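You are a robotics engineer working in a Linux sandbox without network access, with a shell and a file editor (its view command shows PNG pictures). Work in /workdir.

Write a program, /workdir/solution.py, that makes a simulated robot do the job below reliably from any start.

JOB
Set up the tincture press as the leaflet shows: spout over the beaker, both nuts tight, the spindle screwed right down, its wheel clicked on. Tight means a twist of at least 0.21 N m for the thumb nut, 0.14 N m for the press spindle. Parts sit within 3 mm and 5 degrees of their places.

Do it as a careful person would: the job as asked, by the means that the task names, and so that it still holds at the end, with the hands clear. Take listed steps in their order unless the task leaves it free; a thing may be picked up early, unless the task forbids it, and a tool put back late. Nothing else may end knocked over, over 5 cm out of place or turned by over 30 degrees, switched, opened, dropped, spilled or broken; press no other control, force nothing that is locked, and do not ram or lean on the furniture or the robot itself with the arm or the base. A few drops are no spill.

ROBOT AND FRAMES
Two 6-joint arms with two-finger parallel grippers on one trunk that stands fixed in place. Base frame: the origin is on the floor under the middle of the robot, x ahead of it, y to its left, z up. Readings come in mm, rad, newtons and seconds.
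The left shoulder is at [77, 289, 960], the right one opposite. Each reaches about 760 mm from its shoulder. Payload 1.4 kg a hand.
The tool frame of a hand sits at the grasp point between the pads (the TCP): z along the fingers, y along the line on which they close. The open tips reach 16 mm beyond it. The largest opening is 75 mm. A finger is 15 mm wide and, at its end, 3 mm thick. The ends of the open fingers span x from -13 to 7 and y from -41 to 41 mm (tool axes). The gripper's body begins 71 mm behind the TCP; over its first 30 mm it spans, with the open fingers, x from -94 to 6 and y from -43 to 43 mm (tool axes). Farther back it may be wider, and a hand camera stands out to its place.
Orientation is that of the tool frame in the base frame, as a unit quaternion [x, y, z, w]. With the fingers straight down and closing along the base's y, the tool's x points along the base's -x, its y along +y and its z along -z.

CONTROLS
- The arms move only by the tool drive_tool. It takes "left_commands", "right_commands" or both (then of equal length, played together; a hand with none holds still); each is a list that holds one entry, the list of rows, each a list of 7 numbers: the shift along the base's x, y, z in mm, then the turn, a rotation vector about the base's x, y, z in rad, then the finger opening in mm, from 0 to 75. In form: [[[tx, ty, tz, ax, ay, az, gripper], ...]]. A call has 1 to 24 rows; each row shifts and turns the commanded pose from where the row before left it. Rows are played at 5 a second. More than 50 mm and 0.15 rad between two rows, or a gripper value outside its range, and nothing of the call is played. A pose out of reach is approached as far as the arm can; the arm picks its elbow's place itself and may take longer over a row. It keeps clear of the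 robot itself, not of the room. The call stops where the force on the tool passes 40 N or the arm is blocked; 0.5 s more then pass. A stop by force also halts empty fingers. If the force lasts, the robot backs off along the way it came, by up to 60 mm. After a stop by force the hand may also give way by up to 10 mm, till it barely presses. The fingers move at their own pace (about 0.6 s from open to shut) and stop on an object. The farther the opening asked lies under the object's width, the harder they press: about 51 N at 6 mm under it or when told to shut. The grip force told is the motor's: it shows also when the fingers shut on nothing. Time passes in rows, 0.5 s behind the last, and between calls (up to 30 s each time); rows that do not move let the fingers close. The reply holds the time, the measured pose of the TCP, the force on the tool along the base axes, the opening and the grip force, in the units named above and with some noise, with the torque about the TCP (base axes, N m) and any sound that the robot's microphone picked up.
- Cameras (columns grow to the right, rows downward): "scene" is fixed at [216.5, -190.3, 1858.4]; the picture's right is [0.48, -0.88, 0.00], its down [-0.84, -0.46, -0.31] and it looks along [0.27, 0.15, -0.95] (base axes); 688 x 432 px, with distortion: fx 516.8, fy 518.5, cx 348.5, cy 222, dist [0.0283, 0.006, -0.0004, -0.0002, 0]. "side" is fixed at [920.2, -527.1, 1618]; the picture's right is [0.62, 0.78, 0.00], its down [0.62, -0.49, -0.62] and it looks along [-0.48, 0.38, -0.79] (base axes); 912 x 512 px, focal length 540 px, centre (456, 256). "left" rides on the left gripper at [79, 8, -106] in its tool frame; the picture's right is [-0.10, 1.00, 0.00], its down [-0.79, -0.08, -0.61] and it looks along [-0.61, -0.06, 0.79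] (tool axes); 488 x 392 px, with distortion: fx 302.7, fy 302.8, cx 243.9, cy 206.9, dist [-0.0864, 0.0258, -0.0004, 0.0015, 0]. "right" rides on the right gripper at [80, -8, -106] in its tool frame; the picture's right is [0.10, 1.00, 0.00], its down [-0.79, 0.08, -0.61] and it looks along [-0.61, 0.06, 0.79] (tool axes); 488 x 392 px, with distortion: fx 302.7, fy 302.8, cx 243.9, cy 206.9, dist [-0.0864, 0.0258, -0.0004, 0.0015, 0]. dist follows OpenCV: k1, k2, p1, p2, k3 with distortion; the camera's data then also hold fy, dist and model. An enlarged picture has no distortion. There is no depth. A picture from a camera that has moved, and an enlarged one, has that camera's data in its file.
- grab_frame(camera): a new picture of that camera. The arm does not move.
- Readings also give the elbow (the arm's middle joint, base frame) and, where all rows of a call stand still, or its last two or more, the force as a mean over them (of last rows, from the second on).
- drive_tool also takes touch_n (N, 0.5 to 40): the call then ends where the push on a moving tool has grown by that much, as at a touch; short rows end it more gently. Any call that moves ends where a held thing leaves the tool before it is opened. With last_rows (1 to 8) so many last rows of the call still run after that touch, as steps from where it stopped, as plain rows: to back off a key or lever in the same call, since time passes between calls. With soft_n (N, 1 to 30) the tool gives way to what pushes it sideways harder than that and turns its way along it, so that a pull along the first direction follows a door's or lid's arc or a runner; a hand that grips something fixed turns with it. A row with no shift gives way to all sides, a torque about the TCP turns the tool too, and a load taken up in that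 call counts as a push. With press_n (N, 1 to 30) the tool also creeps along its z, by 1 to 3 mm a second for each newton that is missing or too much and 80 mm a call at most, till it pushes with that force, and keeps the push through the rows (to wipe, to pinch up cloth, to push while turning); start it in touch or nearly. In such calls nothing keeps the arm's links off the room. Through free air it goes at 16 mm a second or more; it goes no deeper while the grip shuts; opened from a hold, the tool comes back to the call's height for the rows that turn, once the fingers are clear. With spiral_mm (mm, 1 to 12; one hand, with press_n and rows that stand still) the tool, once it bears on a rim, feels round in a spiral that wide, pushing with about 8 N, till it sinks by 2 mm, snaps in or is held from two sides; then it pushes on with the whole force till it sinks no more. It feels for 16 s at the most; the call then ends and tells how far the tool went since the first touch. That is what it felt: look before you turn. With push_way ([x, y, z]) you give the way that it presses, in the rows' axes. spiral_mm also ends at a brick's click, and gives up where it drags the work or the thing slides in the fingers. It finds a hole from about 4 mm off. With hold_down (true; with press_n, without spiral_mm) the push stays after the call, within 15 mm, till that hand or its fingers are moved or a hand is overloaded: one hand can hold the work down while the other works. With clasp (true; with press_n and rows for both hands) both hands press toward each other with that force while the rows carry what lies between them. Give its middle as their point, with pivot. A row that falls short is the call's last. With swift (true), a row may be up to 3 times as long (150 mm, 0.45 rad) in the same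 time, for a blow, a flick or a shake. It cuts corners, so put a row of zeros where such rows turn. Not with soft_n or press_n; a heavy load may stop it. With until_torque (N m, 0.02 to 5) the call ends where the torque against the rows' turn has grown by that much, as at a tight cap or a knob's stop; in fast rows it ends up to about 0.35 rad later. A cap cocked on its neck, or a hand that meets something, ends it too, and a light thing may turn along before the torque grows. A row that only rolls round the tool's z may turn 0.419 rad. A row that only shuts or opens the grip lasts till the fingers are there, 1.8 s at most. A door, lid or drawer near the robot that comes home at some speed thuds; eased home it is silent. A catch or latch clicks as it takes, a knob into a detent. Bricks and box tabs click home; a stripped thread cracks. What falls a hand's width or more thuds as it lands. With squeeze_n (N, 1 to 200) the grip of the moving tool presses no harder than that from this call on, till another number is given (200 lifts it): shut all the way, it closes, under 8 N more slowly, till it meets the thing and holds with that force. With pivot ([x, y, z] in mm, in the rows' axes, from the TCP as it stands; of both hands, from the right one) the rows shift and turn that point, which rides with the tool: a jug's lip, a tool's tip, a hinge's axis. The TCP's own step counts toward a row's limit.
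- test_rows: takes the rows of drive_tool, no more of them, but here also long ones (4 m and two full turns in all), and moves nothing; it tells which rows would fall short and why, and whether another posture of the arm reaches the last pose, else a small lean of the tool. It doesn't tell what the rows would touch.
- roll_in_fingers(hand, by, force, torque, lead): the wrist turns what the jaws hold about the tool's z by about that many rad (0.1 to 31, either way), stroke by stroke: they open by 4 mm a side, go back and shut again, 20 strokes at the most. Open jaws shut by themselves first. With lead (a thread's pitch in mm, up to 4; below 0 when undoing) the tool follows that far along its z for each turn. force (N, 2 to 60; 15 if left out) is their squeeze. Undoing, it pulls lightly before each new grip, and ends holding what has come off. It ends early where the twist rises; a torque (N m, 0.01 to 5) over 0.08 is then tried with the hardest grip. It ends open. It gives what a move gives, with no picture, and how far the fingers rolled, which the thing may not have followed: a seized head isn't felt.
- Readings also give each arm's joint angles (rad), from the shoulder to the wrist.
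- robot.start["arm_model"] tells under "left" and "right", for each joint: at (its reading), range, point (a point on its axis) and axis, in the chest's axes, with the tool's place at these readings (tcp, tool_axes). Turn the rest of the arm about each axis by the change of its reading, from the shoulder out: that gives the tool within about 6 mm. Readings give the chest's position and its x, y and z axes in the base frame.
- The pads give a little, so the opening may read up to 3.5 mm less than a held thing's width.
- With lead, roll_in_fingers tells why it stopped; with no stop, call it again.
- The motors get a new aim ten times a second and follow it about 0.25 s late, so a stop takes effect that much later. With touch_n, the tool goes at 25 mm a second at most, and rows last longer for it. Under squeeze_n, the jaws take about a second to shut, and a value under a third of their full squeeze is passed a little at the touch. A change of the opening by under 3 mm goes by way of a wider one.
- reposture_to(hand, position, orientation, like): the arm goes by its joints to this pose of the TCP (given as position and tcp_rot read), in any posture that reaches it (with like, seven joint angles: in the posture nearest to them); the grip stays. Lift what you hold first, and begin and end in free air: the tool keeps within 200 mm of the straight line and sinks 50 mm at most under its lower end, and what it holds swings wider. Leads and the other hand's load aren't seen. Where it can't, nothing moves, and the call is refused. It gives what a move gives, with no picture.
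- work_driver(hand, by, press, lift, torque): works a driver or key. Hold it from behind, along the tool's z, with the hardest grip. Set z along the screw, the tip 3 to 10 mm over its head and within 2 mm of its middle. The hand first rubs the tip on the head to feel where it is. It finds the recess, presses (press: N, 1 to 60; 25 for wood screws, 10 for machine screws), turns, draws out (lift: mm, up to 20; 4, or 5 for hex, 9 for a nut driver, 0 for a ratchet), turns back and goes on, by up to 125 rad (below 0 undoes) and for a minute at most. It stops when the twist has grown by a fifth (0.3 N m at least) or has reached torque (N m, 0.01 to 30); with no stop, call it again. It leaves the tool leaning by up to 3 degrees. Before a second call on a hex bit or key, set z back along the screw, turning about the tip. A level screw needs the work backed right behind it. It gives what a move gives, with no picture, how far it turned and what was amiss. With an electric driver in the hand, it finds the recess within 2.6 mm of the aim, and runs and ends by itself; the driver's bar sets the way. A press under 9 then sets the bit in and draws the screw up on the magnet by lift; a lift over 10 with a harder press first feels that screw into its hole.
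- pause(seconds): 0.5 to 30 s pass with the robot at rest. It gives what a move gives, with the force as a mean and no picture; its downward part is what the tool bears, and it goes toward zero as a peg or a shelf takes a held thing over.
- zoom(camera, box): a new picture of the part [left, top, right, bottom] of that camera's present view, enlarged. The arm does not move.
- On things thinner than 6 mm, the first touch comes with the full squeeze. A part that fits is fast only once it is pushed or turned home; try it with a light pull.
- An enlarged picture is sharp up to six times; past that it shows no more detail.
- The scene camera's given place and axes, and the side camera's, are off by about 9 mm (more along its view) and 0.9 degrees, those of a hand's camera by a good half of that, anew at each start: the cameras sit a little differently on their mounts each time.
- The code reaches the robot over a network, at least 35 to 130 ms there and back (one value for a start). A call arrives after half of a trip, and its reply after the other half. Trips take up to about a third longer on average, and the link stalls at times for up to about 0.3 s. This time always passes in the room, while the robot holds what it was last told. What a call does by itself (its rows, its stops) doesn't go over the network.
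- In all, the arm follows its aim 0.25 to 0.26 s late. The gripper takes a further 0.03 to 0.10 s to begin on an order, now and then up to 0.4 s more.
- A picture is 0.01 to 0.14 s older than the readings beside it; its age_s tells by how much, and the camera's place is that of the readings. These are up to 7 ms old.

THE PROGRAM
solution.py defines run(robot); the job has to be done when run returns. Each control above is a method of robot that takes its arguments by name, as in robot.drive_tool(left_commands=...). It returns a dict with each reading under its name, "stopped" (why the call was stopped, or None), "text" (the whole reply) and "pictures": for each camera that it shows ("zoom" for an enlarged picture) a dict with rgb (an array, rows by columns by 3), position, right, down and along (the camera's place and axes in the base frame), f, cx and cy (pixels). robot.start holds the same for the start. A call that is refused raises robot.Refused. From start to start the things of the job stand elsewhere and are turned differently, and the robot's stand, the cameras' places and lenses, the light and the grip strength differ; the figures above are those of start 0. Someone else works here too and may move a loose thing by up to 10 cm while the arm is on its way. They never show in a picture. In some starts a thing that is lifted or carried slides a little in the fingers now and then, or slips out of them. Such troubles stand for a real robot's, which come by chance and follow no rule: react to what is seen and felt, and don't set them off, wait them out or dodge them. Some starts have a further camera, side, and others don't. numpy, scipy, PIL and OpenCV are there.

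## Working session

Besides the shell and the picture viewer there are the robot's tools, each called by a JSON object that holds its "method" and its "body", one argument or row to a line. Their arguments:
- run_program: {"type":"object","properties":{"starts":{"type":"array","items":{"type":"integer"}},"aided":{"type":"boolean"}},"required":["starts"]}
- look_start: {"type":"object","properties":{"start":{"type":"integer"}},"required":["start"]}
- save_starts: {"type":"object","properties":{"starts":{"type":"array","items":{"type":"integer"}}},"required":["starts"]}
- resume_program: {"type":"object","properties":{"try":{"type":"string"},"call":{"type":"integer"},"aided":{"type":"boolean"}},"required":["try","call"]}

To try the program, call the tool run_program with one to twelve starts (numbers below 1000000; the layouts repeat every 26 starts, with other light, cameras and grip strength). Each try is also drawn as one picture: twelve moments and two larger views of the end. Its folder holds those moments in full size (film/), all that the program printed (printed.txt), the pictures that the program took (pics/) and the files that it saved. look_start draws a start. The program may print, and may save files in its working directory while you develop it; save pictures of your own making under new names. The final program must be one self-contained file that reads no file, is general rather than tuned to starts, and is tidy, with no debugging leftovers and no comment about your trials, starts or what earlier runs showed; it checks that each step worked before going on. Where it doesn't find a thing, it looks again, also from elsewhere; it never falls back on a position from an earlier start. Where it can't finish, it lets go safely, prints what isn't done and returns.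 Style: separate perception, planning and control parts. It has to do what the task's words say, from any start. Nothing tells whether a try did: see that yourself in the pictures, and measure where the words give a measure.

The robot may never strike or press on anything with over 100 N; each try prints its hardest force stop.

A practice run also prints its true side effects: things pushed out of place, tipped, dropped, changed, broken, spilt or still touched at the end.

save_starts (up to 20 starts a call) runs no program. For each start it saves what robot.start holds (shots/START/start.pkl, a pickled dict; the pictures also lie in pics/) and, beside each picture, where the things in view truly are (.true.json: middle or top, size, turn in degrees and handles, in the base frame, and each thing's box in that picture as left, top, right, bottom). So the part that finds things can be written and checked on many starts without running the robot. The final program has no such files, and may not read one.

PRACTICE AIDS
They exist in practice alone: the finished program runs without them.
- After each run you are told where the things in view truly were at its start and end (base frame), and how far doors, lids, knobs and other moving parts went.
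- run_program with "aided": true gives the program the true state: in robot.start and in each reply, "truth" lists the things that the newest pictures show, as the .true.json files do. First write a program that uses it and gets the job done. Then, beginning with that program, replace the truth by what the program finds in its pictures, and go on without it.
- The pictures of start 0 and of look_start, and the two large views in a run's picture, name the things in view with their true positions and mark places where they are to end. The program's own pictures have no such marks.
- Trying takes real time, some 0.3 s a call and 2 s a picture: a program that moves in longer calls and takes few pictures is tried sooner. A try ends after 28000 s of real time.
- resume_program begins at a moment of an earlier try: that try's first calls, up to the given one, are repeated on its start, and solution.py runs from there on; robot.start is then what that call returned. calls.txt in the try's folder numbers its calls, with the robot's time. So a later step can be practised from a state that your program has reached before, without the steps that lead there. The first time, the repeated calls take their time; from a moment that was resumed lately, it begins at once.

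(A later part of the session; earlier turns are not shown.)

```bash
cd /workdir; sed -n 1,330p src/50_plan.py
```

```text
# ======================================================================================
# Planning: clearance, paths, grasps
# ======================================================================================

TRUNK = Thing('trunk', np.eye(4))
TRUNK_HULLS = [box_corners(*TRUNK.shape.boxes[0]), box_corners((-95, -35, 850), (-25, 35, 1520)),
               box_corners((-70, -75, 1440), (40, 75, 1520))]
FAR = 50.0


def clearance(things, centres, radii, floor_grace=0.0):
    """Least gap (FAR at most) between each set of balls and the things or the table."""
    radii = np.broadcast_to(radii, centres.shape[:-1])
    gaps = centres[..., 2] - radii - TABLE + floor_grace
    for thing in things:
        near = norm(centres - thing.middle, axis=-1) < thing.shape.radius + radii + FAR
        if near.any():
            gap = thing.shape.distance(apply(inverse(thing.pose), centres[near])) - radii[near]
            gaps[near] = np.minimum(gaps[near], gap + floor_grace * (thing.kind == 'board'))
    return np.minimum(gaps.min(-1), FAR)


def arm_clearance(model, q, things, opening, load=None, floor_grace=0.0):
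    """Clearance of the hand, the forearm and a load (a thing in tool axes) for an array of joint angles."""
    balls = hand_balls(opening)
    if load is not None:
        points = apply(load.pose, load.shape.creases(8.0)[0])
        balls = np.vstack([balls, np.c_[points, np.ones(len(points))]])
    centres, radii = model.balls(q)
    centres = np.concatenate([apply(model.tool(q), balls[:, :3]), centres], -2)
    return clearance(things, centres, np.r_[balls[:, 3], radii], floor_grace)


JOINT_SWEEP = np.array([450.0, 450.0, 350.0, 250.0, 200.0, 110.0])


def sweep(a, b):
    """A measure of the way between two postures, roughly in mm."""
    return norm((a - b) * JOINT_SWEEP, axis=-1)


def via_postures(model, start, goal):
    """Postures over, between and behind two others, through which a path may lead."""
    vias = []
    for q in (start, (start + goal) / 2, goal):
        tool = model.tool(q)
        inward = (place(model.root) - place(tool)) * [1, 1, 0]
        for rise, pull in itertools.product((0, 30, 60, 110, 170, 240), (0, 50, 120)):
            vias.append(model.joints(shift(*(rise * UP + pull * inward / norm(inward))) @ tool))
        for rise, back in itertools.product((0, 40), (40, 90)):
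            vias.append(model.joints(shift(z=rise) @ tool @ shift(z=-back)))
        for posture in ((-0.2, 1.7, 1.3), (0.1, 1.2, 1.2), (-0.5, 1.6, 1.3), (-0.2, 1.3, 1.0)):
            vias.append(np.r_[q[0], posture, np.pi / 2, q[5]])
    vias = np.array(vias)
    return vias[model.room(vias) > 0.03]


def plan_path(model, start, goal, gap_of, margin):
    """Joint angles to pass on the way to goal, so that gap_of stays over margin, or failing that over less."""
    ends = np.array([start, goal])
    end_places, end_gaps = place(model.tool(ends)), gap_of(ends)
    nodes = np.vstack([ends, via_postures(model, start, goal)])
    lengths = sweep(nodes[:, None], nodes) + 30

    @cache
    def kept(first, last):
        """The margin that the straight way between two nodes keeps; near the two ends less is asked."""
        a, b = nodes[first], nodes[last]
        q = a + (b - a) * np.linspace(0, 1, 2 + int(sweep(a, b) / 14))[:, None]
        away = norm(place(model.tool(q))[:, None] - end_places, axis=-1)
        gaps = gap_of(q)
        return gaps[gaps < (end_gaps - 2 + 0.2 * np.maximum(away - 15, 0)).min(1)].min(initial=FAR)

    if kept(0, 1) >= margin:
        return [goal]
    node_gaps = gap_of(nodes)
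    for least in (margin, margin * 0.6, 8.0, 4.0):
        usable = {1, *np.flatnonzero(node_gaps >= min(least, end_gaps.min() + 3))}
        queue, done = [(0.0, 0.0, 0, ())], set()
        while queue:
            _, length, node, route = heapq.heappop(queue)
            if node in done or (route and kept(route[-1], node) < least):
                continue
            if node == 1:
                return list(nodes[[*route[1:], 1]])
            done.add(node)
            for other in usable - done:
                total = length + lengths[node, other]
                heapq.heappush(queue, (total + lengths[other, 1] * (other != 1), total, other, (*route, node)))
    raise Setback('there is no free way for the arm')


def view_postures(model, target, things, enough):
    """Free postures in which the hand's camera has a point in view; far ones only where near ones are not enough."""
    away, found = target - place(model.root), []
    for nearest, farthest, tilts in ((230, 380, (-0.2, 1.1)), (300, 480, (-0.5, 1.1)), (400, 600, (-0.7, 1.1))):
        low, high = (-1.5, -0.5, tilts[0], nearest), (1.5, 0.5, tilts[1], farthest)
        yaw, roll, tilt, distance = np.random.default_rng(0).uniform(low, high, (3000, 4)).T
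        tools = spin('z', np.arctan2(-away[1], -away[0]) + yaw) @ spin('x', roll) @ spin('y', np.pi + tilt)
        tools[:, :3, 3] = target - place(tools @ model.mount @ shift(0, -0.3 * distance, distance))
        q = model.joints(tools)
        q = q[model.room(q) > 0.12][:300]
        found += list(q[arm_clearance(model, q, things, 75) >= FAR - 5] if len(q) else q)
        if len(found) >= enough:
            break
    return np.array(found)


def plan_view(models, target, things):
    """(side, posture) for the steepest look at a point on the table from not too near; or None."""
    views = [(side, q) for side, model in models.items() for q in view_postures(model, target, things, 0)]

    def steepness(view):
        line = place(models[view[0]].tool(view[1]) @ models[view[0]].mount) - target
        return line[2] / norm(line) + norm(line) / 2000

    return max(views, key=steepness, default=None)


def plan_base_views(model, base, things, count):
    """Postures from which to look at the base, chosen so that they tell the most about the arm's errors."""
    q = view_postures(model, place(base @ SIGHT_POINT), things, 60)
    if not len(q):
        return []
    load, slack = model.load(q), np.random.default_rng(0).choice([-1.0, 1.0], q.shape)
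    seen = q, load, slack, inverse(model.tool(q + model.bias(load, slack)) @ model.mount) @ base
    columns = [sighting_errors(model.with_error(model.error + 0.01 * step), base, *seen) for step in FITTED]
    columns += [sighting_errors(model, base @ step, *seen) for step in (shift(x=0.25), shift(y=0.25), spin('z', 0.001))]
    jacobians = np.stack(columns, -1) * 100
    gains = np.swapaxes(jacobians, 1, 2) @ jacobians
    known, chosen = np.eye(len(columns)), []
    for _ in range(min(count, len(q))):
        chosen.append(np.linalg.slogdet(known + gains)[1].argmax())
        known += gains[chosen[-1]]
    return list(q[chosen])


class Grip:
    """A way to hold a part: the tool's poses in the part's frame (alike by symmetry), and the width held."""

    def __init__(self, tools, width, cost):
        self.tools, self.width, self.cost = tools, width, cost


def symmetries(kind):
    return yaws({'pan': 1, 'bar': 2, 'wheel': WHEEL_TIPS}.get(kind, 24))


def pinch(depth, tilt):
    """The tool over a frame whose y is the closing line, with the pads' middle at depth below it."""
    return shift(z=-depth) @ spin('y', np.pi + tilt) @ shift(0.42 * depth - 2, 0, depth - FINGERTIP)


# For round parts: width, upper end of the zone to be held, and depth of the pads' middle below that.
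ROUND_GRIPS = {'beaker': (44, 42, 8), 'strainer': (47, 23, 4), 'basket': (58, 56, 8), 'pouch': (47, 44, 7),
               'ram': (21.6, 34, 8), 'sleeve': (19.8, 54, 9), 'nut': (29.6, 16, 5.5), 'spindle': (27.4, 56.8, 5.5),
               'wheel': (55.6, 27.5, 10)}
TILTS = 0, 12, 24, 34, 45, -15, -30
FAR_TILTS = TILTS + (-45, -58)
ALL_TILTS = FAR_TILTS + (55, 65, -70) + tuple(sign * tilt for tilt in range(80, 181, 14) for sign in (1, -1))


@cache
def grips(kind, tilts=TILTS):
    """The ways to hold a part that the hand's shape allows, with the hand at these tilts (degrees) to it."""
    if kind in ROUND_GRIPS:
        width, top, depth = ROUND_GRIPS[kind]
        sites = [(shift(z=top), depth, width, 0.0)]
    elif kind == 'bar':
        sites = [(shift(z=BAR_TOP), 5.5, 30, 0.0), (shift(z=BAR_TOP), 3.5, 30, 5.0)]
    else:
        sites = [(shift(0, -56, 22.2) @ spin('z', turn), 6, 18.6, 0.0) for turn in (np.pi / 2, -np.pi / 2)]
        sites += [(spin('z', np.radians(where)) @ shift(0, 41.25, 23) @ spin('z', turn), 5, 1.5, 2.0)
                  for where in (-105, -90, -75, -15, 0, 15, 75, 90, 105) for turn in (0, np.pi)]
    found = []
    for (site, depth, width, cost), tilt in itertools.product(sites, np.radians(tilts)):
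        tool = site @ pinch(depth - 1.3 * (width < 5 and tilt < -0.3), tilt)
        balls = hand_balls(width + 10)
        if (SHAPES[kind].distance(apply(tool, balls[:, :3])) - balls[:, 3]).min() > 1:
            found.append(Grip(symmetries(kind) @ tool, width, cost))
    if kind == 'bar' and tilts != TILTS:
        found += [Grip(symmetries(kind) @ bush_pinch(turn, tilt), 26, 8.0)
                  for turn in np.radians((60, 90, 120)) for tilt in np.radians((-20, -35, -48))]
    return found


def bush_pinch(turn, tilt):
    """The tool with the front corners of its fingertips down on the bar, on either side of the bush."""
    return shift(z=BAR_TOP + 1) @ spin('z', turn) @ spin('y', np.pi + tilt) @ shift(-4.5, 0, 0.5 - FINGERTIP)


# With its elbow bent less than this, the arm is stiff and clumsy.
SUPPLE_ELBOW = 1.0


def stance_costs(model, tools, things, opening, backs, strict=True):
    """Cost of bringing the tool to each pose along a straight way (infinite where it can't be done).

    backs holds the shift from each pose to the beginning of its way. A strict plan keeps some room
    in hand for what is measured later.
    """
    backs = np.broadcast_to(backs, tools[:, :3, 3].shape)
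    q = model.joints(np.stack([shift(*(backs * part).T) @ tools for part in (0, 0.25, 0.55, 1)], 1))
    room = model.room(q).min(1)
    costs = np.full(len(tools), np.inf)
    ok = room > (0.05 if strict else 0.015)
    if ok.any():
        gap = arm_clearance(model, q[ok], things, opening, floor_grace=4.0).min(1)
        elbow, swing, roll = q[ok, 0][:, [2, 4, 5]].T
        posture = (25 * np.maximum(0.2 - room[ok], 0) + 8 * np.maximum(SUPPLE_ELBOW - elbow, 0)
                   + 0.3 * roll ** 2 + (swing - np.pi / 2) ** 2)
        costs[ok] = np.where(gap > (1.5 if strict else -1), posture + 30 / np.maximum(gap, 1), np.inf)
    return costs


class Pick:
    """A grasp on a part where it stands: the tool in the part's frame, the way back from it, the opening."""

    def __init__(self, grip, tool, back, opening, cost):
        self.grip, self.tool, self.back, self.opening, self.cost = grip, tool, back, opening, cost


def best_pick(model, part, grip, things, near=None):
    """The cheapest way to take the part with this grip, if possible turned like the tool pose near; or None."""
    tools, best = part.pose @ grip.tools, None
    detours = 0.0 if near is None else 12 * norm(as_vector(inverse(near) @ tools)[:, :3], axis=1)
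    upward, axial = np.tile(UP, (len(tools), 1)), -tools[:, :3, 2]
    for way, way_cost in ((upward, 0.0), (axial, 0.5)):
        backs = way * 45 / np.maximum(way[:, 2:], 0.6)
        for spare, spare_cost in ((18, 0.0), (9, 4.0)):
            opening = min(grip.width + spare, 75.0)
            costs = stance_costs(model, tools, things, opening, backs, near is None) + way_cost + spare_cost + detours
            k = costs.argmin()
            if costs[k] < (best.cost if best else np.inf):
                best = Pick(grip, grip.tools[k], backs[k], opening, costs[k])
            if best and best.cost < way_cost + 6:
                return best
    return best


RELEASE_SPARE = 9.0


def best_put(model, kind, tool_in_part, width, goal, rise, things, strict=True):
    """The cheapest of the part's like poses at goal, reached from rise mm above: (cost, pose)."""
    poses = goal @ symmetries(kind)
    costs = stance_costs(model, poses @ tool_in_part, things, min(width + RELEASE_SPARE, 75), rise * UP, strict)
    return costs.min(), poses[costs.argmin()]


def best_stroke(model, tool_in_part, width, goal, rise, things, strict):
    """The longest clockwise turn that the hand can give a part at goal: (pose at its beginning, angle)."""
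    step = 2 * np.pi / 48
    poses = goal @ spin('z', -step * np.arange(48))
    free = stance_costs(model, poses @ tool_in_part, things, min(width + RELEASE_SPARE, 75), rise * UP, strict) < np.inf
    free &= model.joints(poses @ tool_in_part)[:, 2] > SUPPLE_ELBOW - (0.1 if strict else 0.3)
    lengths = [np.argmin(np.r_[np.roll(free, -first), False]) for first in range(48)]
    first, length = int(np.argmax(lengths)), max(lengths) - 1
    spare = max(0, length - 24) // 2
    return poses[(first + spare) % 48], max(0, min(length, 24)) * step


class Step:
    """One part's place on the base, and how it gets there.

    entry: how far above its seat the part meets what it goes into; release: how far above its seat
    it is let go; torque and pitch: what makes it tight and its thread, if it is screwed.
    """

    def __init__(self, name, kind, seat, entry, release=0.0, torque=0.0, pitch=0.0):
        self.name, self.kind, self.seat = name, kind, shift(*seat)
        self.entry, self.release, self.torque, self.pitch = entry, release, torque, pitch


STEPS = [Step('beaker in its ring', 'beaker', (0, RING_Y, BEAKER_SEAT), 3.5),
         Step('strainer on the beaker', 'strainer', (0, RING_Y, 41.4), 14.6),
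         Step('pan on the pedestal', 'pan', (0, POST_Y, PAN_SEAT), 5),
         Step('basket in the pan', 'basket', (0, POST_Y, 80), 7.2),
         Step('pouch in the basket', 'pouch', (0, POST_Y, 80), 56, release=35),
         Step('ram on the pouch', 'ram', (0, POST_Y, 124), 12),
         Step('first sleeve on its post', 'sleeve', (POST_X, POST_Y, SHOULDER), POST_TOP - SHOULDER),
         Step('second sleeve on its post', 'sleeve', (-POST_X, POST_Y, SHOULDER), POST_TOP - SHOULDER),
         Step('bar on the posts', 'bar', (0, POST_Y, BAR_SEAT), POST_TOP - BAR_SEAT),
         Step('first nut tight', 'nut', (POST_X, POST_Y, BAR_SEAT + BAR_TOP), 11.4, torque=0.21, pitch=1.5),
         Step('second nut tight', 'nut', (-POST_X, POST_Y, BAR_SEAT + BAR_TOP), 11.4, torque=0.21, pitch=1.5),
         Step('spindle screwed down', 'spindle', (0, POST_Y, 158), 24.8, torque=0.14, pitch=4.0),
         Step('wheel clicked on', 'wheel', (0, POST_Y, 214.8), 10.2)]
HOVER = 12.0


def put_at(model, step, seat, tool_in_part, width, things, strict=True):
    """How the hand can do a step with this hold on the part: (cost, pose of the seated part, stroke's angle)."""
    goal, rise = shift(z=step.release) @ seat, step.entry - step.release + HOVER
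    if step.torque:
        pose, stroke = best_stroke(model, tool_in_part, width, goal, rise, things, True)
        if stroke < 1.5 and not strict:
            pose, stroke = best_stroke(model, tool_in_part, width, goal, rise, things, False)
        return (20 / stroke if stroke > (1.2 if strict else 0.8) else np.inf), pose, stroke
    cost, pose = best_put(model, step.kind, tool_in_part, width, goal, rise, things, strict)
    return cost, shift(z=-step.release) @ pose, 0.0


def finishing_grips(models, step, seat, things):
    """(cost, side, grip) for each way in which an arm can do a step."""
    found = []
    for (side, model), grip in itertools.product(models.items(), grips(step.kind)):
        cost = put_at(model, step, seat, grip.tools[0], grip.width, things)[0]
        if cost < np.inf:
            found.append((cost + grip.cost + tilt_cost(grip.tools[0]), side, grip))
    return cheapest_first(found)


def cheapest_first(entries):
    return sorted(entries, key=lambda entry: entry[0])


def cheapest_pick(models, part, choices, things):
    """Of the choices (cost, side, grip), the one that is cheapest with its pick: (cost, side, pick) or None."""
    best = None
    for cost, side, grip in choices:
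        if best and cost + 0.6 >= best[0]:
            break
        pick = best_pick(models[side], part, grip, things)
        if pick and (best is None or cost + pick.cost < best[0]):
            best = cost + pick.cost, side, pick
    return best


FOOTPRINTS = {'bar': [(x, 0, 21) for x in range(-66, 67, 22)], 'pan': [(0, 0, 42), (0, -54, 16)]}
```

```bash
cd /workdir; sed -n 331,560p src/50_plan.py
```

```text
def free_places(part, things):
    """Level places on and between the boards with room for the part, as poses, and the gap round each."""
    usual = part.shape.spread if upright(part) else part.shape.radius
    circles = np.array(FOOTPRINTS.get(part.kind, [(0, 0, usual)]), float)
    turns = yaws(1 if part.shape.symmetric else 12, 2 * np.pi / len(symmetries(part.kind)))
    frame = workplace(things)
    poses = (shift(*grid(frame, (-420, -150), (420, 250), 15).T)[:, None] @ turns).reshape(-1, 4, 4)
    centres, radii = apply(poses, circles * [1, 1, 0]), circles[:, 2]
    level = (abs(apply(inverse(frame), centres)[..., :2] - [0, 50]) + radii[:, None] < [440, 210]).all((1, 2))
    for board in (thing for thing in things if thing.kind == 'board'):
        inside = ([125, 160] - abs(apply(inverse(board.pose), centres)[..., :2])).min(-1)
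        poses[inside[:, 0] > 0, 2, 3] = BOARD_TOP
        level &= (inside > 0.7 * radii + 6).all(1) | (inside < -radii - 12).all(1)
    poses, centres = poses[level], centres[level]
    others = [thing for thing in things if thing.kind != 'board']
    gaps = np.min([clearance(others, centres + height * UP, radii, 1e3) for height in (12, 40)], 0)
    return poses[gaps > 14], gaps[gaps > 14]


def possible_picks(models, part, tilts, things):
    """(cost, side, pick) for each way in which an arm can take the part where it is."""
    picks = [(side, best_pick(model, part, grip, things))
             for side, model in models.items() for grip in grips(part.kind, tilts)]
    return cheapest_first((pick.cost + pick.grip.cost + tilt_cost(part.pose @ pick.tool), side, pick)
                          for side, pick in picks if pick)


def tilt_cost(tool):
    return 3 * (np.pi - lean(tool)) ** 2 + (tool[..., 2, 0] < -0.01)


def handy_places(models, sides, part, things, allowed=None):
    """(cost, pose) for places to set a part down within easy reach of these arms: the best first, each unlike."""
    poses, gaps = free_places(part, things)
    spots = place(poses)
    costs = 100 / gaps + norm(spots - part.middle, axis=1) / 400
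    for side in sides:
        costs += (np.maximum(abs(norm((spots - place(models[side].root))[:, :2], axis=1) - 380) - 60, 0) / 60) ** 2
    if allowed and len(spots):
        costs[~allowed(spots)] = np.inf
    while costs.min(initial=np.inf) < np.inf:
        k = costs.argmin()
        yield costs[k], poses[k]
        costs[(norm(spots - spots[k], axis=1) < 50) & (abs(wrap(heading(poses) - heading(poses[k]))) < 0.1)] = np.inf


class Transfer:
    """Taking a part that has the pose start with a pick, and setting it down in the pose end."""

    def __init__(self, cost, side, pick, start, end):
        self.cost, self.side, self.pick, self.start, self.end = cost, side, pick, start, end


def transfers(models, part, picks, sides, things, allowed=None):
    """Ways to set the part down upright where it is handy for these arms, the likeliest first."""
    tries = 20 if part.shape.symmetric else 120
    for _, (price, pose) in zip(range(tries), handy_places(models, sides, part, things, allowed)):
        cost, side, pick = cheapest_first(
            (cost + best_put(models[side], part.kind, pick.tool, pick.grip.width, pose, 20, things)[0], side, pick)
            for cost, side, pick in picks)[0]
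        if cost < np.inf:
            yield Transfer(cost + price, side, pick, part.pose, pose)


def plan_regrasp(models, part, finishers, things, allowed=None, hops=2):
    """The first of up to so many transfers after which a finishing grip can take the part; or None."""
    picks, ways, stages = possible_picks(models, part, FAR_TILTS, things), [], []
    for picker, finisher in itertools.product(models, models):
        own = [entry for entry in picks if entry[1] == picker]
        if own and any(entry[1] == finisher for entry in finishers):
            enough = len(ways) + (2 if part.shape.symmetric else 6)
            for way in transfers(models, part, own, (picker, finisher), things, allowed):
                second = cheapest_pick(models, Thing(part.kind, way.end), finishers, things)
                (ways if second else stages).append(way)
                way.cost += second[0] if second else 0
                if len(ways) == enough:
                    break
    if not ways and hops > 1:
        stages = sorted(stages, key=lambda way: way.cost)[:12]
        return next((way for way in stages if plan_regrasp(models, Thing(part.kind, way.end), finishers, things,
                                                           allowed, hops - 1)), None)
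    return min(ways, key=lambda way: way.cost, default=None)


def turning_transfers(models, part, picks, angle, things):
    """Ways to set a part down so that it leans by angle, the cheapest first."""
    ways = []
    poses = resting_poses(part.kind, angle, yaws(24))
    poses = np.concatenate([poses, poses @ spin('z', np.pi)])
    for side, model in models.items():
        for _, (price, spot) in zip(range(3), handy_places(models, [side], part, things)):
            for cost, _, pick in (entry for entry in picks if entry[1] == side):
                tools = spot @ poses @ pick.grip.tools[0]
                costs = stance_costs(model, tools, things, min(pick.grip.width + RELEASE_SPARE, 75), 20 * UP)
                costs += cost + price + tilt_cost(tools)
                ways += [Transfer(costs[k], side, pick, part.pose, spot @ poses[k])
                         for k in np.flatnonzero(costs < np.inf)]
    return sorted(ways, key=lambda way: way.cost)


def plan_righting(models, part, things, hops=2):
    """A transfer after which a fallen part is more upright, or lies so that it can be made so; or None.

    A squat part may be let go still leaning a little: it falls flat by itself.
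    """
    variants = [part, reversed_part(part)] if part.kind in REVERSIBLE else [part]
    picks = [possible_picks(models, variant, ALL_TILTS, things) for variant in variants]
    present = lean(levelled(part))
    leeways = (0, 10, 20) if part.shape.height < 1.5 * part.shape.spread else (0,)

    def ways_to(angle):
        return sorted((way for variant, own in zip(variants, picks)
                       for way in turning_transfers(models, variant, own, angle, things)), key=lambda way: way.cost)

    for target, leeway in itertools.product(np.radians(RESTS[part.kind]), np.radians(leeways)):
        if target < present - 0.1 and (ways := ways_to(target + leeway)):
            return ways[0]
    tried = []
    for way in ways_to(present) if hops > 1 else ():
        if len(tried) < 14 and all(norm(as_vector(inverse(pose) @ way.end) / ([0.6] * 3 + [90] * 3)) > 1
                                   for pose in tried):
            tried.append(way.end)
            if plan_righting(models, Thing(part.kind, way.end), things, hops - 1):
                return way
    return None


# ======================================================================================
# Planning: a better place for the base
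# ======================================================================================

# Points of the base, and how far from a shoulder they may be for the hand to work there at ease.
WORK_POINTS = np.array([(POST_X, POST_Y, 0), (-POST_X, POST_Y, 0), (0, POST_Y, 0), (0, RING_Y, 0)])
EASY_REACH = np.array([435, 435, 405, 480])
PLATE_OUTLINE = np.array([(x, y, 6) for x in np.linspace(-88, 88, 9) for y in np.linspace(-69, 69, 7)
                          if abs(x) == 88 or abs(y) == 69])
TRAILING_LENGTH, NEAREST_TO_EDGE = 190.0, -200.0
POST_GRIP_HEIGHT, POST_OPENING = 82.0, 45.0


def awkwardness(models, base):
    """How far outside easy reach the work on a base with this pose lies."""
    points = apply(base, WORK_POINTS)
    radii = np.array([norm((points - place(model.root))[..., :2], axis=-1) for model in models.values()])
    return (((np.maximum(radii - EASY_REACH, 0) + np.maximum(270 - radii, 0)) / 30) ** 2).min(0).sum(-1)


def trail(base, post, way, length=TRAILING_LENGTH, count=8):
    """The base's poses while one of its posts is pulled along a straight way: it swings in behind that post."""
    poses = [base]
    for _ in range(count):
        point = place(poses[-1], post)
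        lead = (point - place(poses[-1])) * [1, 1, 0]
        turn = np.cross(lead / norm(lead), way / count) / length
        poses.append(shift(*way / count) @ turned_about(point, turn) @ poses[-1])
    return np.array(poses)


def plate_gaps(poses, thing):
    """The gap between a thing and the base's plate in each of the poses."""
    if thing.shape.radius > 150:
        points = apply(inverse(thing.pose) @ poses, PLATE_OUTLINE).reshape(-1, 3)
        return thing.shape.distance(points).reshape(len(poses), -1).min(1)
    beyond = abs(apply(inverse(poses) @ thing.pose, thing.shape.skin[::4])[..., :2]) - [88, 69]
    return norm(np.maximum(beyond, 0), axis=-1).min(1)


def clear_of_plate(poses, margin, spots):
    beyond = abs(apply(inverse(poses), spots)[..., :2]) - [88, 69]
    return norm(np.maximum(beyond, 0), axis=-1).min(0) > margin


class Pull:
    """A way to drag the base: the tool's pose at a post, its shift, poses that the base may take, parts in its way."""

    def __init__(self, side, tool, post, way, poses, blockers):
        self.side, self.tool, self.post, self.way, self.poses, self.blockers = side, tool, post, way, poses, blockers
        self.back = -55 * tool[:3, 2] + 10 * UP
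        self.end = poses[8] #DBG


def post_holds(models, base, post, way, things):
    """(cost, side, tool) of the best hold on a post for a pull, or None."""
    tools = np.concatenate([shift(*place(base.pose, post) + POST_GRIP_HEIGHT * UP) @ yaws(24)
                            @ spin('y', np.pi + tilt) @ shift(2, 0, -6) for tilt in np.radians((50, 62, -50, -62))])
    holds = []
    for side, model in models.items():
        costs = stance_costs(model, tools, things + [base], POST_OPENING, 10 * UP - 55 * tools[:, :3, 2])
        usable = np.flatnonzero(costs < np.inf)
        for share in (0.5, 1.0) if len(usable) else ():
            costs[usable] += stance_costs(model, shift(*way * share) @ tools[usable], things, POST_OPENING,
                                          (25 * way / norm(way)) if share == 1 else -way / 2)
        holds.append((costs.min(), side, tools[costs.argmin()]))
    best = cheapest_first(holds)[0]
    return best if best[0] < np.inf else None


def plan_pull(models, base, things, parts, lengths=(135, 1000)):
    """The best pull that makes the base less awkward, or None; the parts may be cleared away for it.

    If possible, there is also room for the base to swing in faster or more slowly, as by these trailing lengths.
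    """
    fixed = [thing for thing in things if thing not in parts and thing is not base]
    to_workplace, present, pulls = inverse(workplace(things)), awkwardness(models, base.pose), []
    for post, distance, turn in itertools.product(WORK_POINTS[:2], range(40, 221, 20), yaws(24)):
        way = distance * turn[:3, 0]
        poses = trail(base.pose, post, way)
        cost = awkwardness(models, poses[-1])
        if cost > 0.7 * present:
            continue
        poses = np.concatenate([poses, *(trail(base.pose, post, way, length, 4)[1:] for length in lengths)])
        if apply(to_workplace @ poses, PLATE_OUTLINE)[..., 1].min() < NEAREST_TO_EDGE:
            continue
        gaps = np.array([plate_gaps(poses, thing) for thing in fixed if thing.kind in ('board', 'leaflet')])
        if (gaps.min(1) > np.minimum(14, gaps[:, 0] - 2)).all():
            blockers = [part for part in parts if (gap := plate_gaps(poses, part)).min() < min(20, gap[0] - 2)]
            pulls.append((cost + distance / 100 + 1.5 * len(blockers), post, way, poses, blockers))
    best = None
    for attempt, (cost, post, way, poses, blockers) in enumerate(cheapest_first(pulls)):
        if attempt > 60 or (best and cost > best[0] - 1):
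            break
        hold = post_holds(models, base, post, way, [thing for thing in things if thing not in (base, *blockers)])
        if hold and (best is None or cost + hold[0] / 4 < best[0]):
            best = cost + hold[0] / 4, Pull(hold[1], hold[2], post, way, poses, blockers)
    if best is None and lengths and present > 2.5:
        return plan_pull(models, base, things, parts, ())
```

```bash
cd /workdir; cat src/70_room.py src/90_job.py
```

```text
# ======================================================================================
# Control: getting about and looking round
# ======================================================================================

PARKED = np.array([-2.2, -0.2, 1.65, 1.4, np.pi / 2, 0.0])
AHEAD = np.array([0.0, -0.2, 1.65, 1.4, np.pi / 2, 0.0])
WHOLE_TABLE = np.array([(x, y, TABLE) for x in (-100, 1050) for y in (-800, 900)])
SEARCH_LOW, SEARCH_HIGH = (-560, -240), (560, 400)
BASE_VIEWS = 7
MM = np.array([1e3, 1e3, 1e3, 1, 1, 1]) #DBG


class Room:
    """What is known of the things on the table, and the means to keep that up to date.

    press holds the base and the parts that are in their places; placed is a part that has been let go on
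    the press but is not yet known to be right.
    """

    def __init__(self, robot):
        self.rig = Rig(robot)
        self.arms = self.rig.arms
        self.cameras = {name: given_camera_pose(robot.start['pictures'][name])
                        for name in ('scene', 'side') if name in robot.start['pictures']}
        self.aligned = set()
        self.things, self.press, self.placed = [], [], None
        self.sightings, self.stands, self.false_finds = [], [], []
        self.vain_searches = 0

    @property
    def models(self):
        return {side: arm.model for side, arm in self.arms.items()}

    @property
    def base(self):
        return self.press[0]

    @property
    def loose(self):
        return [thing for thing in self.things if thing.kind in RESTS and thing not in (*self.press, self.placed)]

    def missing(self):
        """The kinds of the parts whose places are not known."""
        return list((Counter(step.kind for step in STEPS) - Counter(thing.kind for thing in self.things)).elements())

    def others(self, *left_out):
        return [thing for thing in self.things if thing not in left_out]

    def obstacles(self, *left_out):
        return self.others(*left_out) + [TRUNK]

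    # ---- getting about

    def travel(self, arm, goal, opening=None, margin=22.0):
        """Takes the arm, with what it holds, round all things to the joint angles goal."""
        things = self.obstacles()
        arm.opening = arm.opening if opening is None else opening
        width = arm.width if arm.load else max(arm.opening, arm.width)
        if not np.isfinite(goal).all() or arm_clearance(arm.model, goal, things, arm.opening) < -3:
            raise Setback(f'the {arm.side} arm has no room where it is to go')
        path = plan_path(arm.model, arm.q, goal, lambda q: arm_clearance(arm.model, q, things, width, arm.load), margin)
        if not arm.aim_known:
            arm.reset_aim()
        postures = np.vstack([arm.q, arm.steps(path, 32.0 if arm.load else 45.0)])
        try:
            arm.run(postures[1:])
        except Blocked:
            arm.retrace(postures)
            raise

    def come_down_to(self, arm, tool, opening=None):
        """Travels to a tool pose, arriving from as far above as the arm reaches."""
        rise = next((rise for rise in (26, 18, 10) if arm.reaches(shift(z=rise) @ tool)), 0)
        self.travel(arm, arm.model.joints(shift(z=rise) @ tool), opening)
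        if rise:
            arm.move(tool, 10.0)

    def swing(self, arm, posture=PARKED):
        """Brings the arm to a resting posture; parked, it is out of the other's way and out of the cameras' views."""
        for last_try in (False, False, True):
            try:
                if abs(arm.q - posture).max() > 0.2:
                    self.travel(arm, posture, margin=35.0)
                return
            except Setback:
                if last_try:
                    raise
                arm.back_off()

    def use(self, side):
        self.swing(self.arms['left' if side == 'right' else 'right'])
        return self.arms[side]

    # ---- looking round

    def look(self, camera, pose, area):
        """A view from above on the points of area, joined from enlarged pictures, with the robot left blank."""
        whole = self.rig.lens(camera, pose)
        pixels = whole.pixels(area)
        low, high = np.clip([pixels.min(0) - 10, pixels.max(0) + 10], 0, whole.size)
        counts = np.ceil((high - low + 1) / whole.size * 0.9 * TOP_VIEW_SCALE / whole.scale(area.mean(0))).astype(int)
        magnification = 0.93 * (whole.size * counts / (high - low + 1)).min()
        tiles = [self.rig.zoom(camera, low + (high - low) * (np.array(tile) + 0.5) / counts, magnification)
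                 for tile in np.ndindex(*counts)]
        picture = top_view(tiles, pose, area)
        for hull in TRUNK_HULLS + [hull for arm in self.arms.values() for hull in arm.model.hulls(arm.q, arm.width)]:
            picture.blank_out(hull)
        return picture

    def fixed_views(self, area):
        """(camera, picture) for the fixed cameras, with the arms first aside and then ahead."""
        for posture, camera in itertools.product((PARKED, AHEAD), self.cameras):
            for arm in self.arms.values():
                self.swing(arm, posture)
            yield camera, self.look(camera, self.cameras[camera], area)

    def views(self):
        """(picture, part of the table) for views of the workplace from ever other places, at last from the hands."""
        frame = workplace(self.things)
        corners = apply(frame, box_corners((*SEARCH_LOW, 0), (*SEARCH_HIGH, 70)))
        for camera, picture in self.fixed_views(corners):
            if camera not in self.aligned:
                self.move_camera(camera, picture, align_camera(picture, self.others(*self.loose)))
            yield picture, (frame, SEARCH_LOW, SEARCH_HIGH)
        for spot in grid(np.eye(4), SEARCH_LOW, SEARCH_HIGH, 300):
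            view = plan_view(self.models, place(frame, spot), self.obstacles())
            if view:
                arm, low, high = self.use(view[0]), spot[:2] - 180, spot[:2] + 180
                self.travel(arm, view[1], 75, margin=40)
                corners = apply(frame, box_corners((*low, 0), (*high, 0)))
                yield self.look(arm.side, arm.tool @ arm.model.mount, corners), (frame, low, high)

    def move_camera(self, camera, picture, move):
        D.p('camera', camera, as_vector(inverse(picture.pose) @ move @ picture.pose) * MM) #DBG
        picture.move_camera(move)
        self.cameras[camera] = move @ self.cameras[camera]
        self.aligned.add(camera)

    def plausible(self, part):
        """Whether a find is within reach, and has not twice turned out to be nothing."""
        reach = min(norm((part.middle - place(model.root))[:2]) for model in self.models.values())
        return reach < 780 and sum(other.kind == part.kind and norm(other.middle - part.middle) < 15
                                   for other in self.false_finds) < 2

    def add_parts(self, picture, area):
        found = find_parts(picture, self.missing(), self.things, area, self.plausible)
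        D.found(self, picture, found) #DBG
        self.things += found

    def survey(self):
        """The first look: finds the base, the boards, the leaflet and such parts as are in sight."""
        for camera, picture in self.fixed_views(WHOLE_TABLE):
            try:
                base, move = find_base(picture)
                self.move_camera(camera, picture, move)
                fixed = find_boards(picture, base)
            except Setback:
                self.aligned.clear()
                continue
            frame = workplace(fixed)
            self.things, self.press = [base, *fixed, find_leaflet(picture, frame)[1]], [base]
            return self.add_parts(picture, (frame, SEARCH_LOW, SEARCH_HIGH))
        raise Setback('the base and the boards are not in sight')

    def search(self, press_moved=False):
        """Checks that the known things are still there, and looks for the missing parts till all are found."""
        for count, (picture, area) in enumerate(self.views()):
            if count == 0:
                self.check_parts(picture)
                self.check_press(picture, press_moved)
            if self.missing():
                self.add_parts(picture, area)
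            if not self.missing():
                self.vain_searches = 0
                return
        self.vain_searches += 1
        self.false_finds.clear()

    def check_parts(self, picture):
        for part in self.loose:
            if picture.sees(part) and not self.perched(part):
                score, thing = locate(picture, part, self.others(part), 10)
                score += likeness(picture, thing, self.things)
                D.p('check', part.kind, score, thing.middle - part.middle) #DBG
                if score < 0.33:
                    self.things.remove(part)

    def check_press(self, picture, press_moved):
        """If the press has moved, it is measured anew by both hands."""
        group = self.press + [self.placed] * bool(self.placed)
        move, score = refind(picture, self.press, 130, 0.8)
        change = as_vector(inverse(self.base.pose) @ move @ self.base.pose)
        D.p('check press', score, change * MM, D.pic('press', picture.halved, moved(group, move))) #DBG
        if score > 0.3 and (press_moved or norm(change[3:]) > 8 or abs(change[2]) > 0.05):
            self.shift_press(move)
            self.add_stand()
            for side in self.arms:
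                self.sight_base_from_views(side, max(2, BASE_VIEWS - self.count_sightings(side)))

    def perched(self, part):
        """Whether a part lies on the press and not on the table."""
        return part.middle[2] - place(rest(part, self.things), part.shape.middle)[2] > 9

    # ---- calibration

    def add_stand(self):
        self.stands.append((*place(self.base.pose)[:2], heading(self.base.pose)))

    def count_sightings(self, side):
        return sum(sighting[0] == side for sighting in self.sightings)

    def shift_press(self, move):
        for thing in self.press + [self.placed] * bool(self.placed):
            thing.pose = move @ thing.pose

    def calibrate_mount(self, arm):
        """Measures where the hand's camera sits, from pictures of the fingers; tells whether that worked."""
        pictures, openings = [], []
        for opening in (30, 75):
            arm.set_fingers(opening)
            picture = arm.picture(place(arm.tool), 45)
            picture.pose, picture.mount = arm.model.mount, None
            pictures.append(picture)
            openings.append(arm.width)
        mount, score = measure_mount(pictures, openings)
        D.p('mount', arm.side, score, as_vector(inverse(arm.model.mount) @ mount) * MM) #DBG
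        if score > 0.45:
            arm.model.mount = mount
        return score > 0.45

    def sight_base(self, arm):
        """Measures the base with the hand's camera and calibrates anew; tells whether the base was found."""
        reach = (70, 40, 25)[min(2, self.count_sightings(arm.side))]
        picture = arm.picture(place(self.base.pose @ SIGHT_POINT), 110 + reach)
        hiders = self.others(*self.press)
        found = moved(self.press, slide_search(picture, self.press, reach, hiders)[0])
        move, score = fit([picture], found, found[0].pose @ SIGHT_POINT, [0.1] * 3 + [20] * 3, hiders,
                          (8, 6, 6, 4, 4, 2.5, 1.5, 1.2))
        D.p('sight', arm.side, score, as_vector(inverse(self.base.pose) @ move @ found[0].pose) * MM, D.pic('sight', picture, moved(found, move), hiders)) #DBG
        if score < 0.3:
            return False
        seen = inverse(picture.pose) @ move @ found[0].pose
        self.sightings.append((arm.side, len(self.stands) - 1, arm.read, arm.torques, arm.slack, seen))
        models, stands = calibrate(self.models, self.sightings, self.stands)
        for side, model in models.items():
            self.arms[side].model = model
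        self.shift_press(on_table(*stands[-1]) @ inverse(self.base.pose))
        return True

    def sight_base_from_views(self, side, count):
        """Looks at the base from so many places, and from spare ones where that fails."""
        arm, seen = self.use(side), 0
        views = plan_base_views(arm.model, self.base.pose, self.obstacles(), count + 4)
        views, spares = views[:count], views[count:]
        while views:
            view = views.pop(int(sweep(np.array(views), arm.q).argmin()))
            with suppress(Setback):
                self.travel(arm, view, 75, margin=40)
                seen += self.sight_base(arm)
            if spares and seen + len(views) < count:
                views.append(spares.pop(0))

    def calibrate_arms(self):
        """Calibrates both arms on the base, and carries the correction of its place over to all that was seen."""
        self.add_stand()
        supposed = self.base.pose
        for side, arm in self.arms.items():
            for posture in (arm.q, AHEAD, PARKED):
                self.swing(arm, posture)
                if self.calibrate_mount(arm):
                    break
            self.sight_base_from_views(side, BASE_VIEWS)
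            D.p('cal', side, np.round(arm.model.error * np.r_[[1e3] * 18, MM, MM, 1, 1, 1], 1).tolist(), place(self.base.pose), np.degrees(heading(self.base.pose))) #DBG
        if len(self.sightings) < 4:
            raise Setback('the cameras on the hands do not find the base')
        move = self.base.pose @ inverse(supposed)
        for thing in self.others(self.base):
            thing.pose = move @ thing.pose
        for camera in self.aligned:
            self.cameras[camera] = move @ self.cameras[camera]


# ======================================================================================
# Control: the job
# ======================================================================================

class Job(Skills):
    """Goes through the leaflet's steps; after a setback it puts things in order, looks round and tries again."""

    def __init__(self, robot):
        super().__init__(robot)
        self.done, self.last_choice, self.failures = [], None, Counter()

    def work(self):
        self.survey()
        self.calibrate_arms()
        if self.missing():
            self.search()
        D.save(self, 'surveyed') #DBG
        with suppress(Setback):
            self.persist(None, self.bring_base_near)
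        D.save(self, 'base') #DBG
        for step in STEPS:
            self.persist(step, partial(self.do, step))
            self.done.append(step)
            D.step_done(self, step) #DBG

    def persist(self, step, action):
        for attempts_left in range(7, -1, -1):
            try:
                return action()
            except Setback as setback:
                D.p('SETBACK', setback) #DBG
                if not attempts_left or (self.vain_searches > 2 and step and step.kind in self.missing()):
                    raise
                self.failures[self.last_choice] += 1
                with suppress(Setback):
                    self.recover(step)

    def recover(self, step):
        """Empties the hands and brings what is known of the table up to date."""
        seat = step and self.seat(step)
        at_seat = step and any(norm(place(arm.tool) - place(seat)) < 110 and norm((place(arm.tool) - place(seat))[:2]) < 45
                               for arm in self.arms.values())
        self.free_hands()
        if at_seat and self.placed is None and step.kind in self.missing() and not self.failures[step]:
            self.failures[step] += 1
            self.placed = Thing(step.kind, shift(z=step.entry * bool(step.torque)) @ seat)
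            self.things.append(self.placed)
        self.search()

    def free_hands(self):
        for arm in self.arms.values():
            for attempt in range(4):
                if arm.load:
                    with suppress(Setback):
                        self.put_aside(arm, 3 * attempt)
            if arm.load:
                self.let_go(arm, arm.held.pose)
            if arm.opening < 5:
                arm.set_fingers(arm.width + 16)
            if arm_clearance(arm.model, arm.q, self.obstacles(), arm.opening) < 15:
                arm.back_off()

    def put_aside(self, arm, skipped):
        """Lifts the load clear of the press and sets it down, skipping so many places; one that holds fast is left."""
        foot = place(inverse(self.base.pose) @ arm.held.pose)
        if (abs(foot[:2]) < (88, 69)).all() and foot[2] < STEPS[-1].seat[2, 3] + 2 * HOVER:
            if self.holds_fast(arm):
                self.placed = self.let_go(arm, arm.held.pose)
                return
            if arm.load.kind in ('sleeve', 'bar', 'pouch') and foot[2] < POST_TOP:
                arm.move(shift(z=POST_TOP + HOVER - foot[2]) @ arm.tool, 8.0)
        self.check_load(arm, self.close_up(arm, arm.held), loose=True)
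        part, things = arm.held, self.obstacles()
        for angle, (_, spot) in itertools.product(np.radians(RESTS[part.kind]), itertools.islice(
                handy_places(self.models, [arm.side], part, things), skipped, 40)):
            poses = spot @ resting_poses(part.kind, angle, yaws(12)) if angle else [spot]
            for pose in poses:
                if best_put(arm.model, part.kind, inverse(arm.load.pose), arm.grip.width, pose, 20, things)[0] < np.inf:
                    return self.set_down(arm, pose)

    def bring_base_near(self):
        """Drags the base to where the arms can work on it at ease."""
        for _ in range(12):
            if awkwardness(self.models, self.base.pose) < 1.0:
                return
            pull = plan_pull(self.models, self.base, self.obstacles(), self.loose)
            if pull is None:
                return
            for part in pull.blockers:
                self.clear_away(part, partial(clear_of_plate, pull.poses, part.shape.spread + 45))
            if not pull.blockers:
                self.drag(pull)
                self.search(press_moved=True)

    def seat(self, step):
        return self.base.pose @ step.seat

    def finishers(self, step, things):
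        """The grips that can do a step; those that have failed before come later."""
        return cheapest_first((cost + 3 * self.failures[side, grip], side, grip)
                              for cost, side, grip in finishing_grips(self.models, step, self.seat(step), things))

    def part_for(self, step):
        if not any(part.kind == step.kind for part in self.loose):
            raise Setback(f'the {step.kind} is not in sight')
        return min((part for part in self.loose if part.kind == step.kind),
                   key=lambda part: norm(part.middle - place(self.seat(step))) + 500 * (not upright(part)))

    def fetch(self, step):
        """Takes a part in a grip that can do the step, first setting it down elsewhere or making room if need be."""
        for _ in range(6):
            part = self.part_for(step)
            things = self.obstacles(part)
            finishers = self.finishers(step, things)
            direct = cheapest_pick(self.models, part, finishers, things)
            if direct:
                self.last_choice = direct[1], direct[2].grip
                return self.take(direct[1], part, direct[2])
            way = (plan_regrasp(self.models, part, finishers, things)
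                   or not upright(part) and plan_righting(self.models, part, things))
            if way:
                self.transfer(part, way)
            else:
                self.make_room(part.middle if finishers else place(self.seat(step)), part)
        raise Setback(f'there is no way to take the {step.kind}')

    def make_room(self, point, part):
        """Moves away the loose part nearest to a point where the hand has no room."""
        near = [other for other in self.loose if other is not part and norm((other.middle - point)[:2]) < 150]
        if not near:
            self.things.remove(part)
            self.false_finds.append(part)
            raise Setback(f'the {part.kind} is out of reach')
        self.clear_away(min(near, key=lambda other: norm(other.middle - point)),
                        lambda spots: norm((spots - point)[:, :2], axis=1) > 170)

    def put_on(self, step):
        """Fetches a part and lets it go in its seat, or started on its thread."""
        arm = self.fetch(step)
        hold = inverse(arm.load.pose)
        cost, pose, stroke = put_at(arm.model, step, self.seat(step), hold, arm.grip.width, self.obstacles(), False)
        D.p('bring', cost, stroke) #DBG
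        if cost == np.inf:
            raise Setback(f'the {step.kind} cannot be put on as it is held')
        self.come_down_to(arm, shift(z=step.entry + HOVER) @ pose @ hold)
        height = 0.0
        if step.torque:
            height = self.start_thread(arm, step, pose, stroke)
        elif step.kind == 'wheel':
            self.click_on(arm, step, pose)
        else:
            self.insert(arm, step, pose)
        self.placed = self.let_go(arm, shift(z=height) @ pose)
        arm.back_off()
        return arm, pose

    def return_to(self, step):
        """Brings an open hand over the placed part: (arm, grip, pose of the seated part, stroke's angle)."""
        things = self.obstacles(self.placed)
        finishers = self.finishers(step, things)
        if not finishers:
            raise Setback(f'the {step.kind} cannot be reached on the press')
        _, side, grip = finishers[0]
        arm, self.last_choice = self.use(side), (side, grip)
        _, pose, stroke = put_at(arm.model, step, self.seat(step), grip.tools[0], grip.width, things)
        height = place(self.placed.pose)[2] - place(pose)[2]
        tool = shift(z=max(height + 24, step.entry)) @ pose @ grip.tools[0]
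        self.travel(arm, arm.model.joints(tool), grip.width + 16)
        return arm, grip, pose, stroke

    def do(self, step):
        fresh = self.placed is None
        if fresh:
            arm, pose = self.put_on(step)
        if step.torque or not fresh:
            arm, grip, pose, stroke = self.return_to(step)
        if step.torque:
            self.screw_down(arm, step, grip, pose, stroke)
            arm.back_off()
        if not sits(step, self.sight_placed(arm, pose)[0]):
            if not (fresh or step.torque or step.kind == 'wheel'):
                self.placed = None
            raise Setback(f'the {step.kind} does not sit right')
        self.placed.pose = pose
        self.press.append(self.placed)
        self.placed = None

    def finish(self):
        """Leaves the hands empty and clear, and tells what is not done."""
        with suppress(Setback):
            self.free_hands()
        for arm in self.arms.values():
            with suppress(Setback):
                self.swing(arm)
        undone = [step.name for step in STEPS if step not in self.done]
        print('Not done: ' + ', '.join(undone) if undone else 'The press is set up.')


def run(robot):
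    job = Job(robot)
    try:
        job.work()
    except Setback as setback:
        print(f'Giving up: {setback}.')
    finally:
        job.finish()
```

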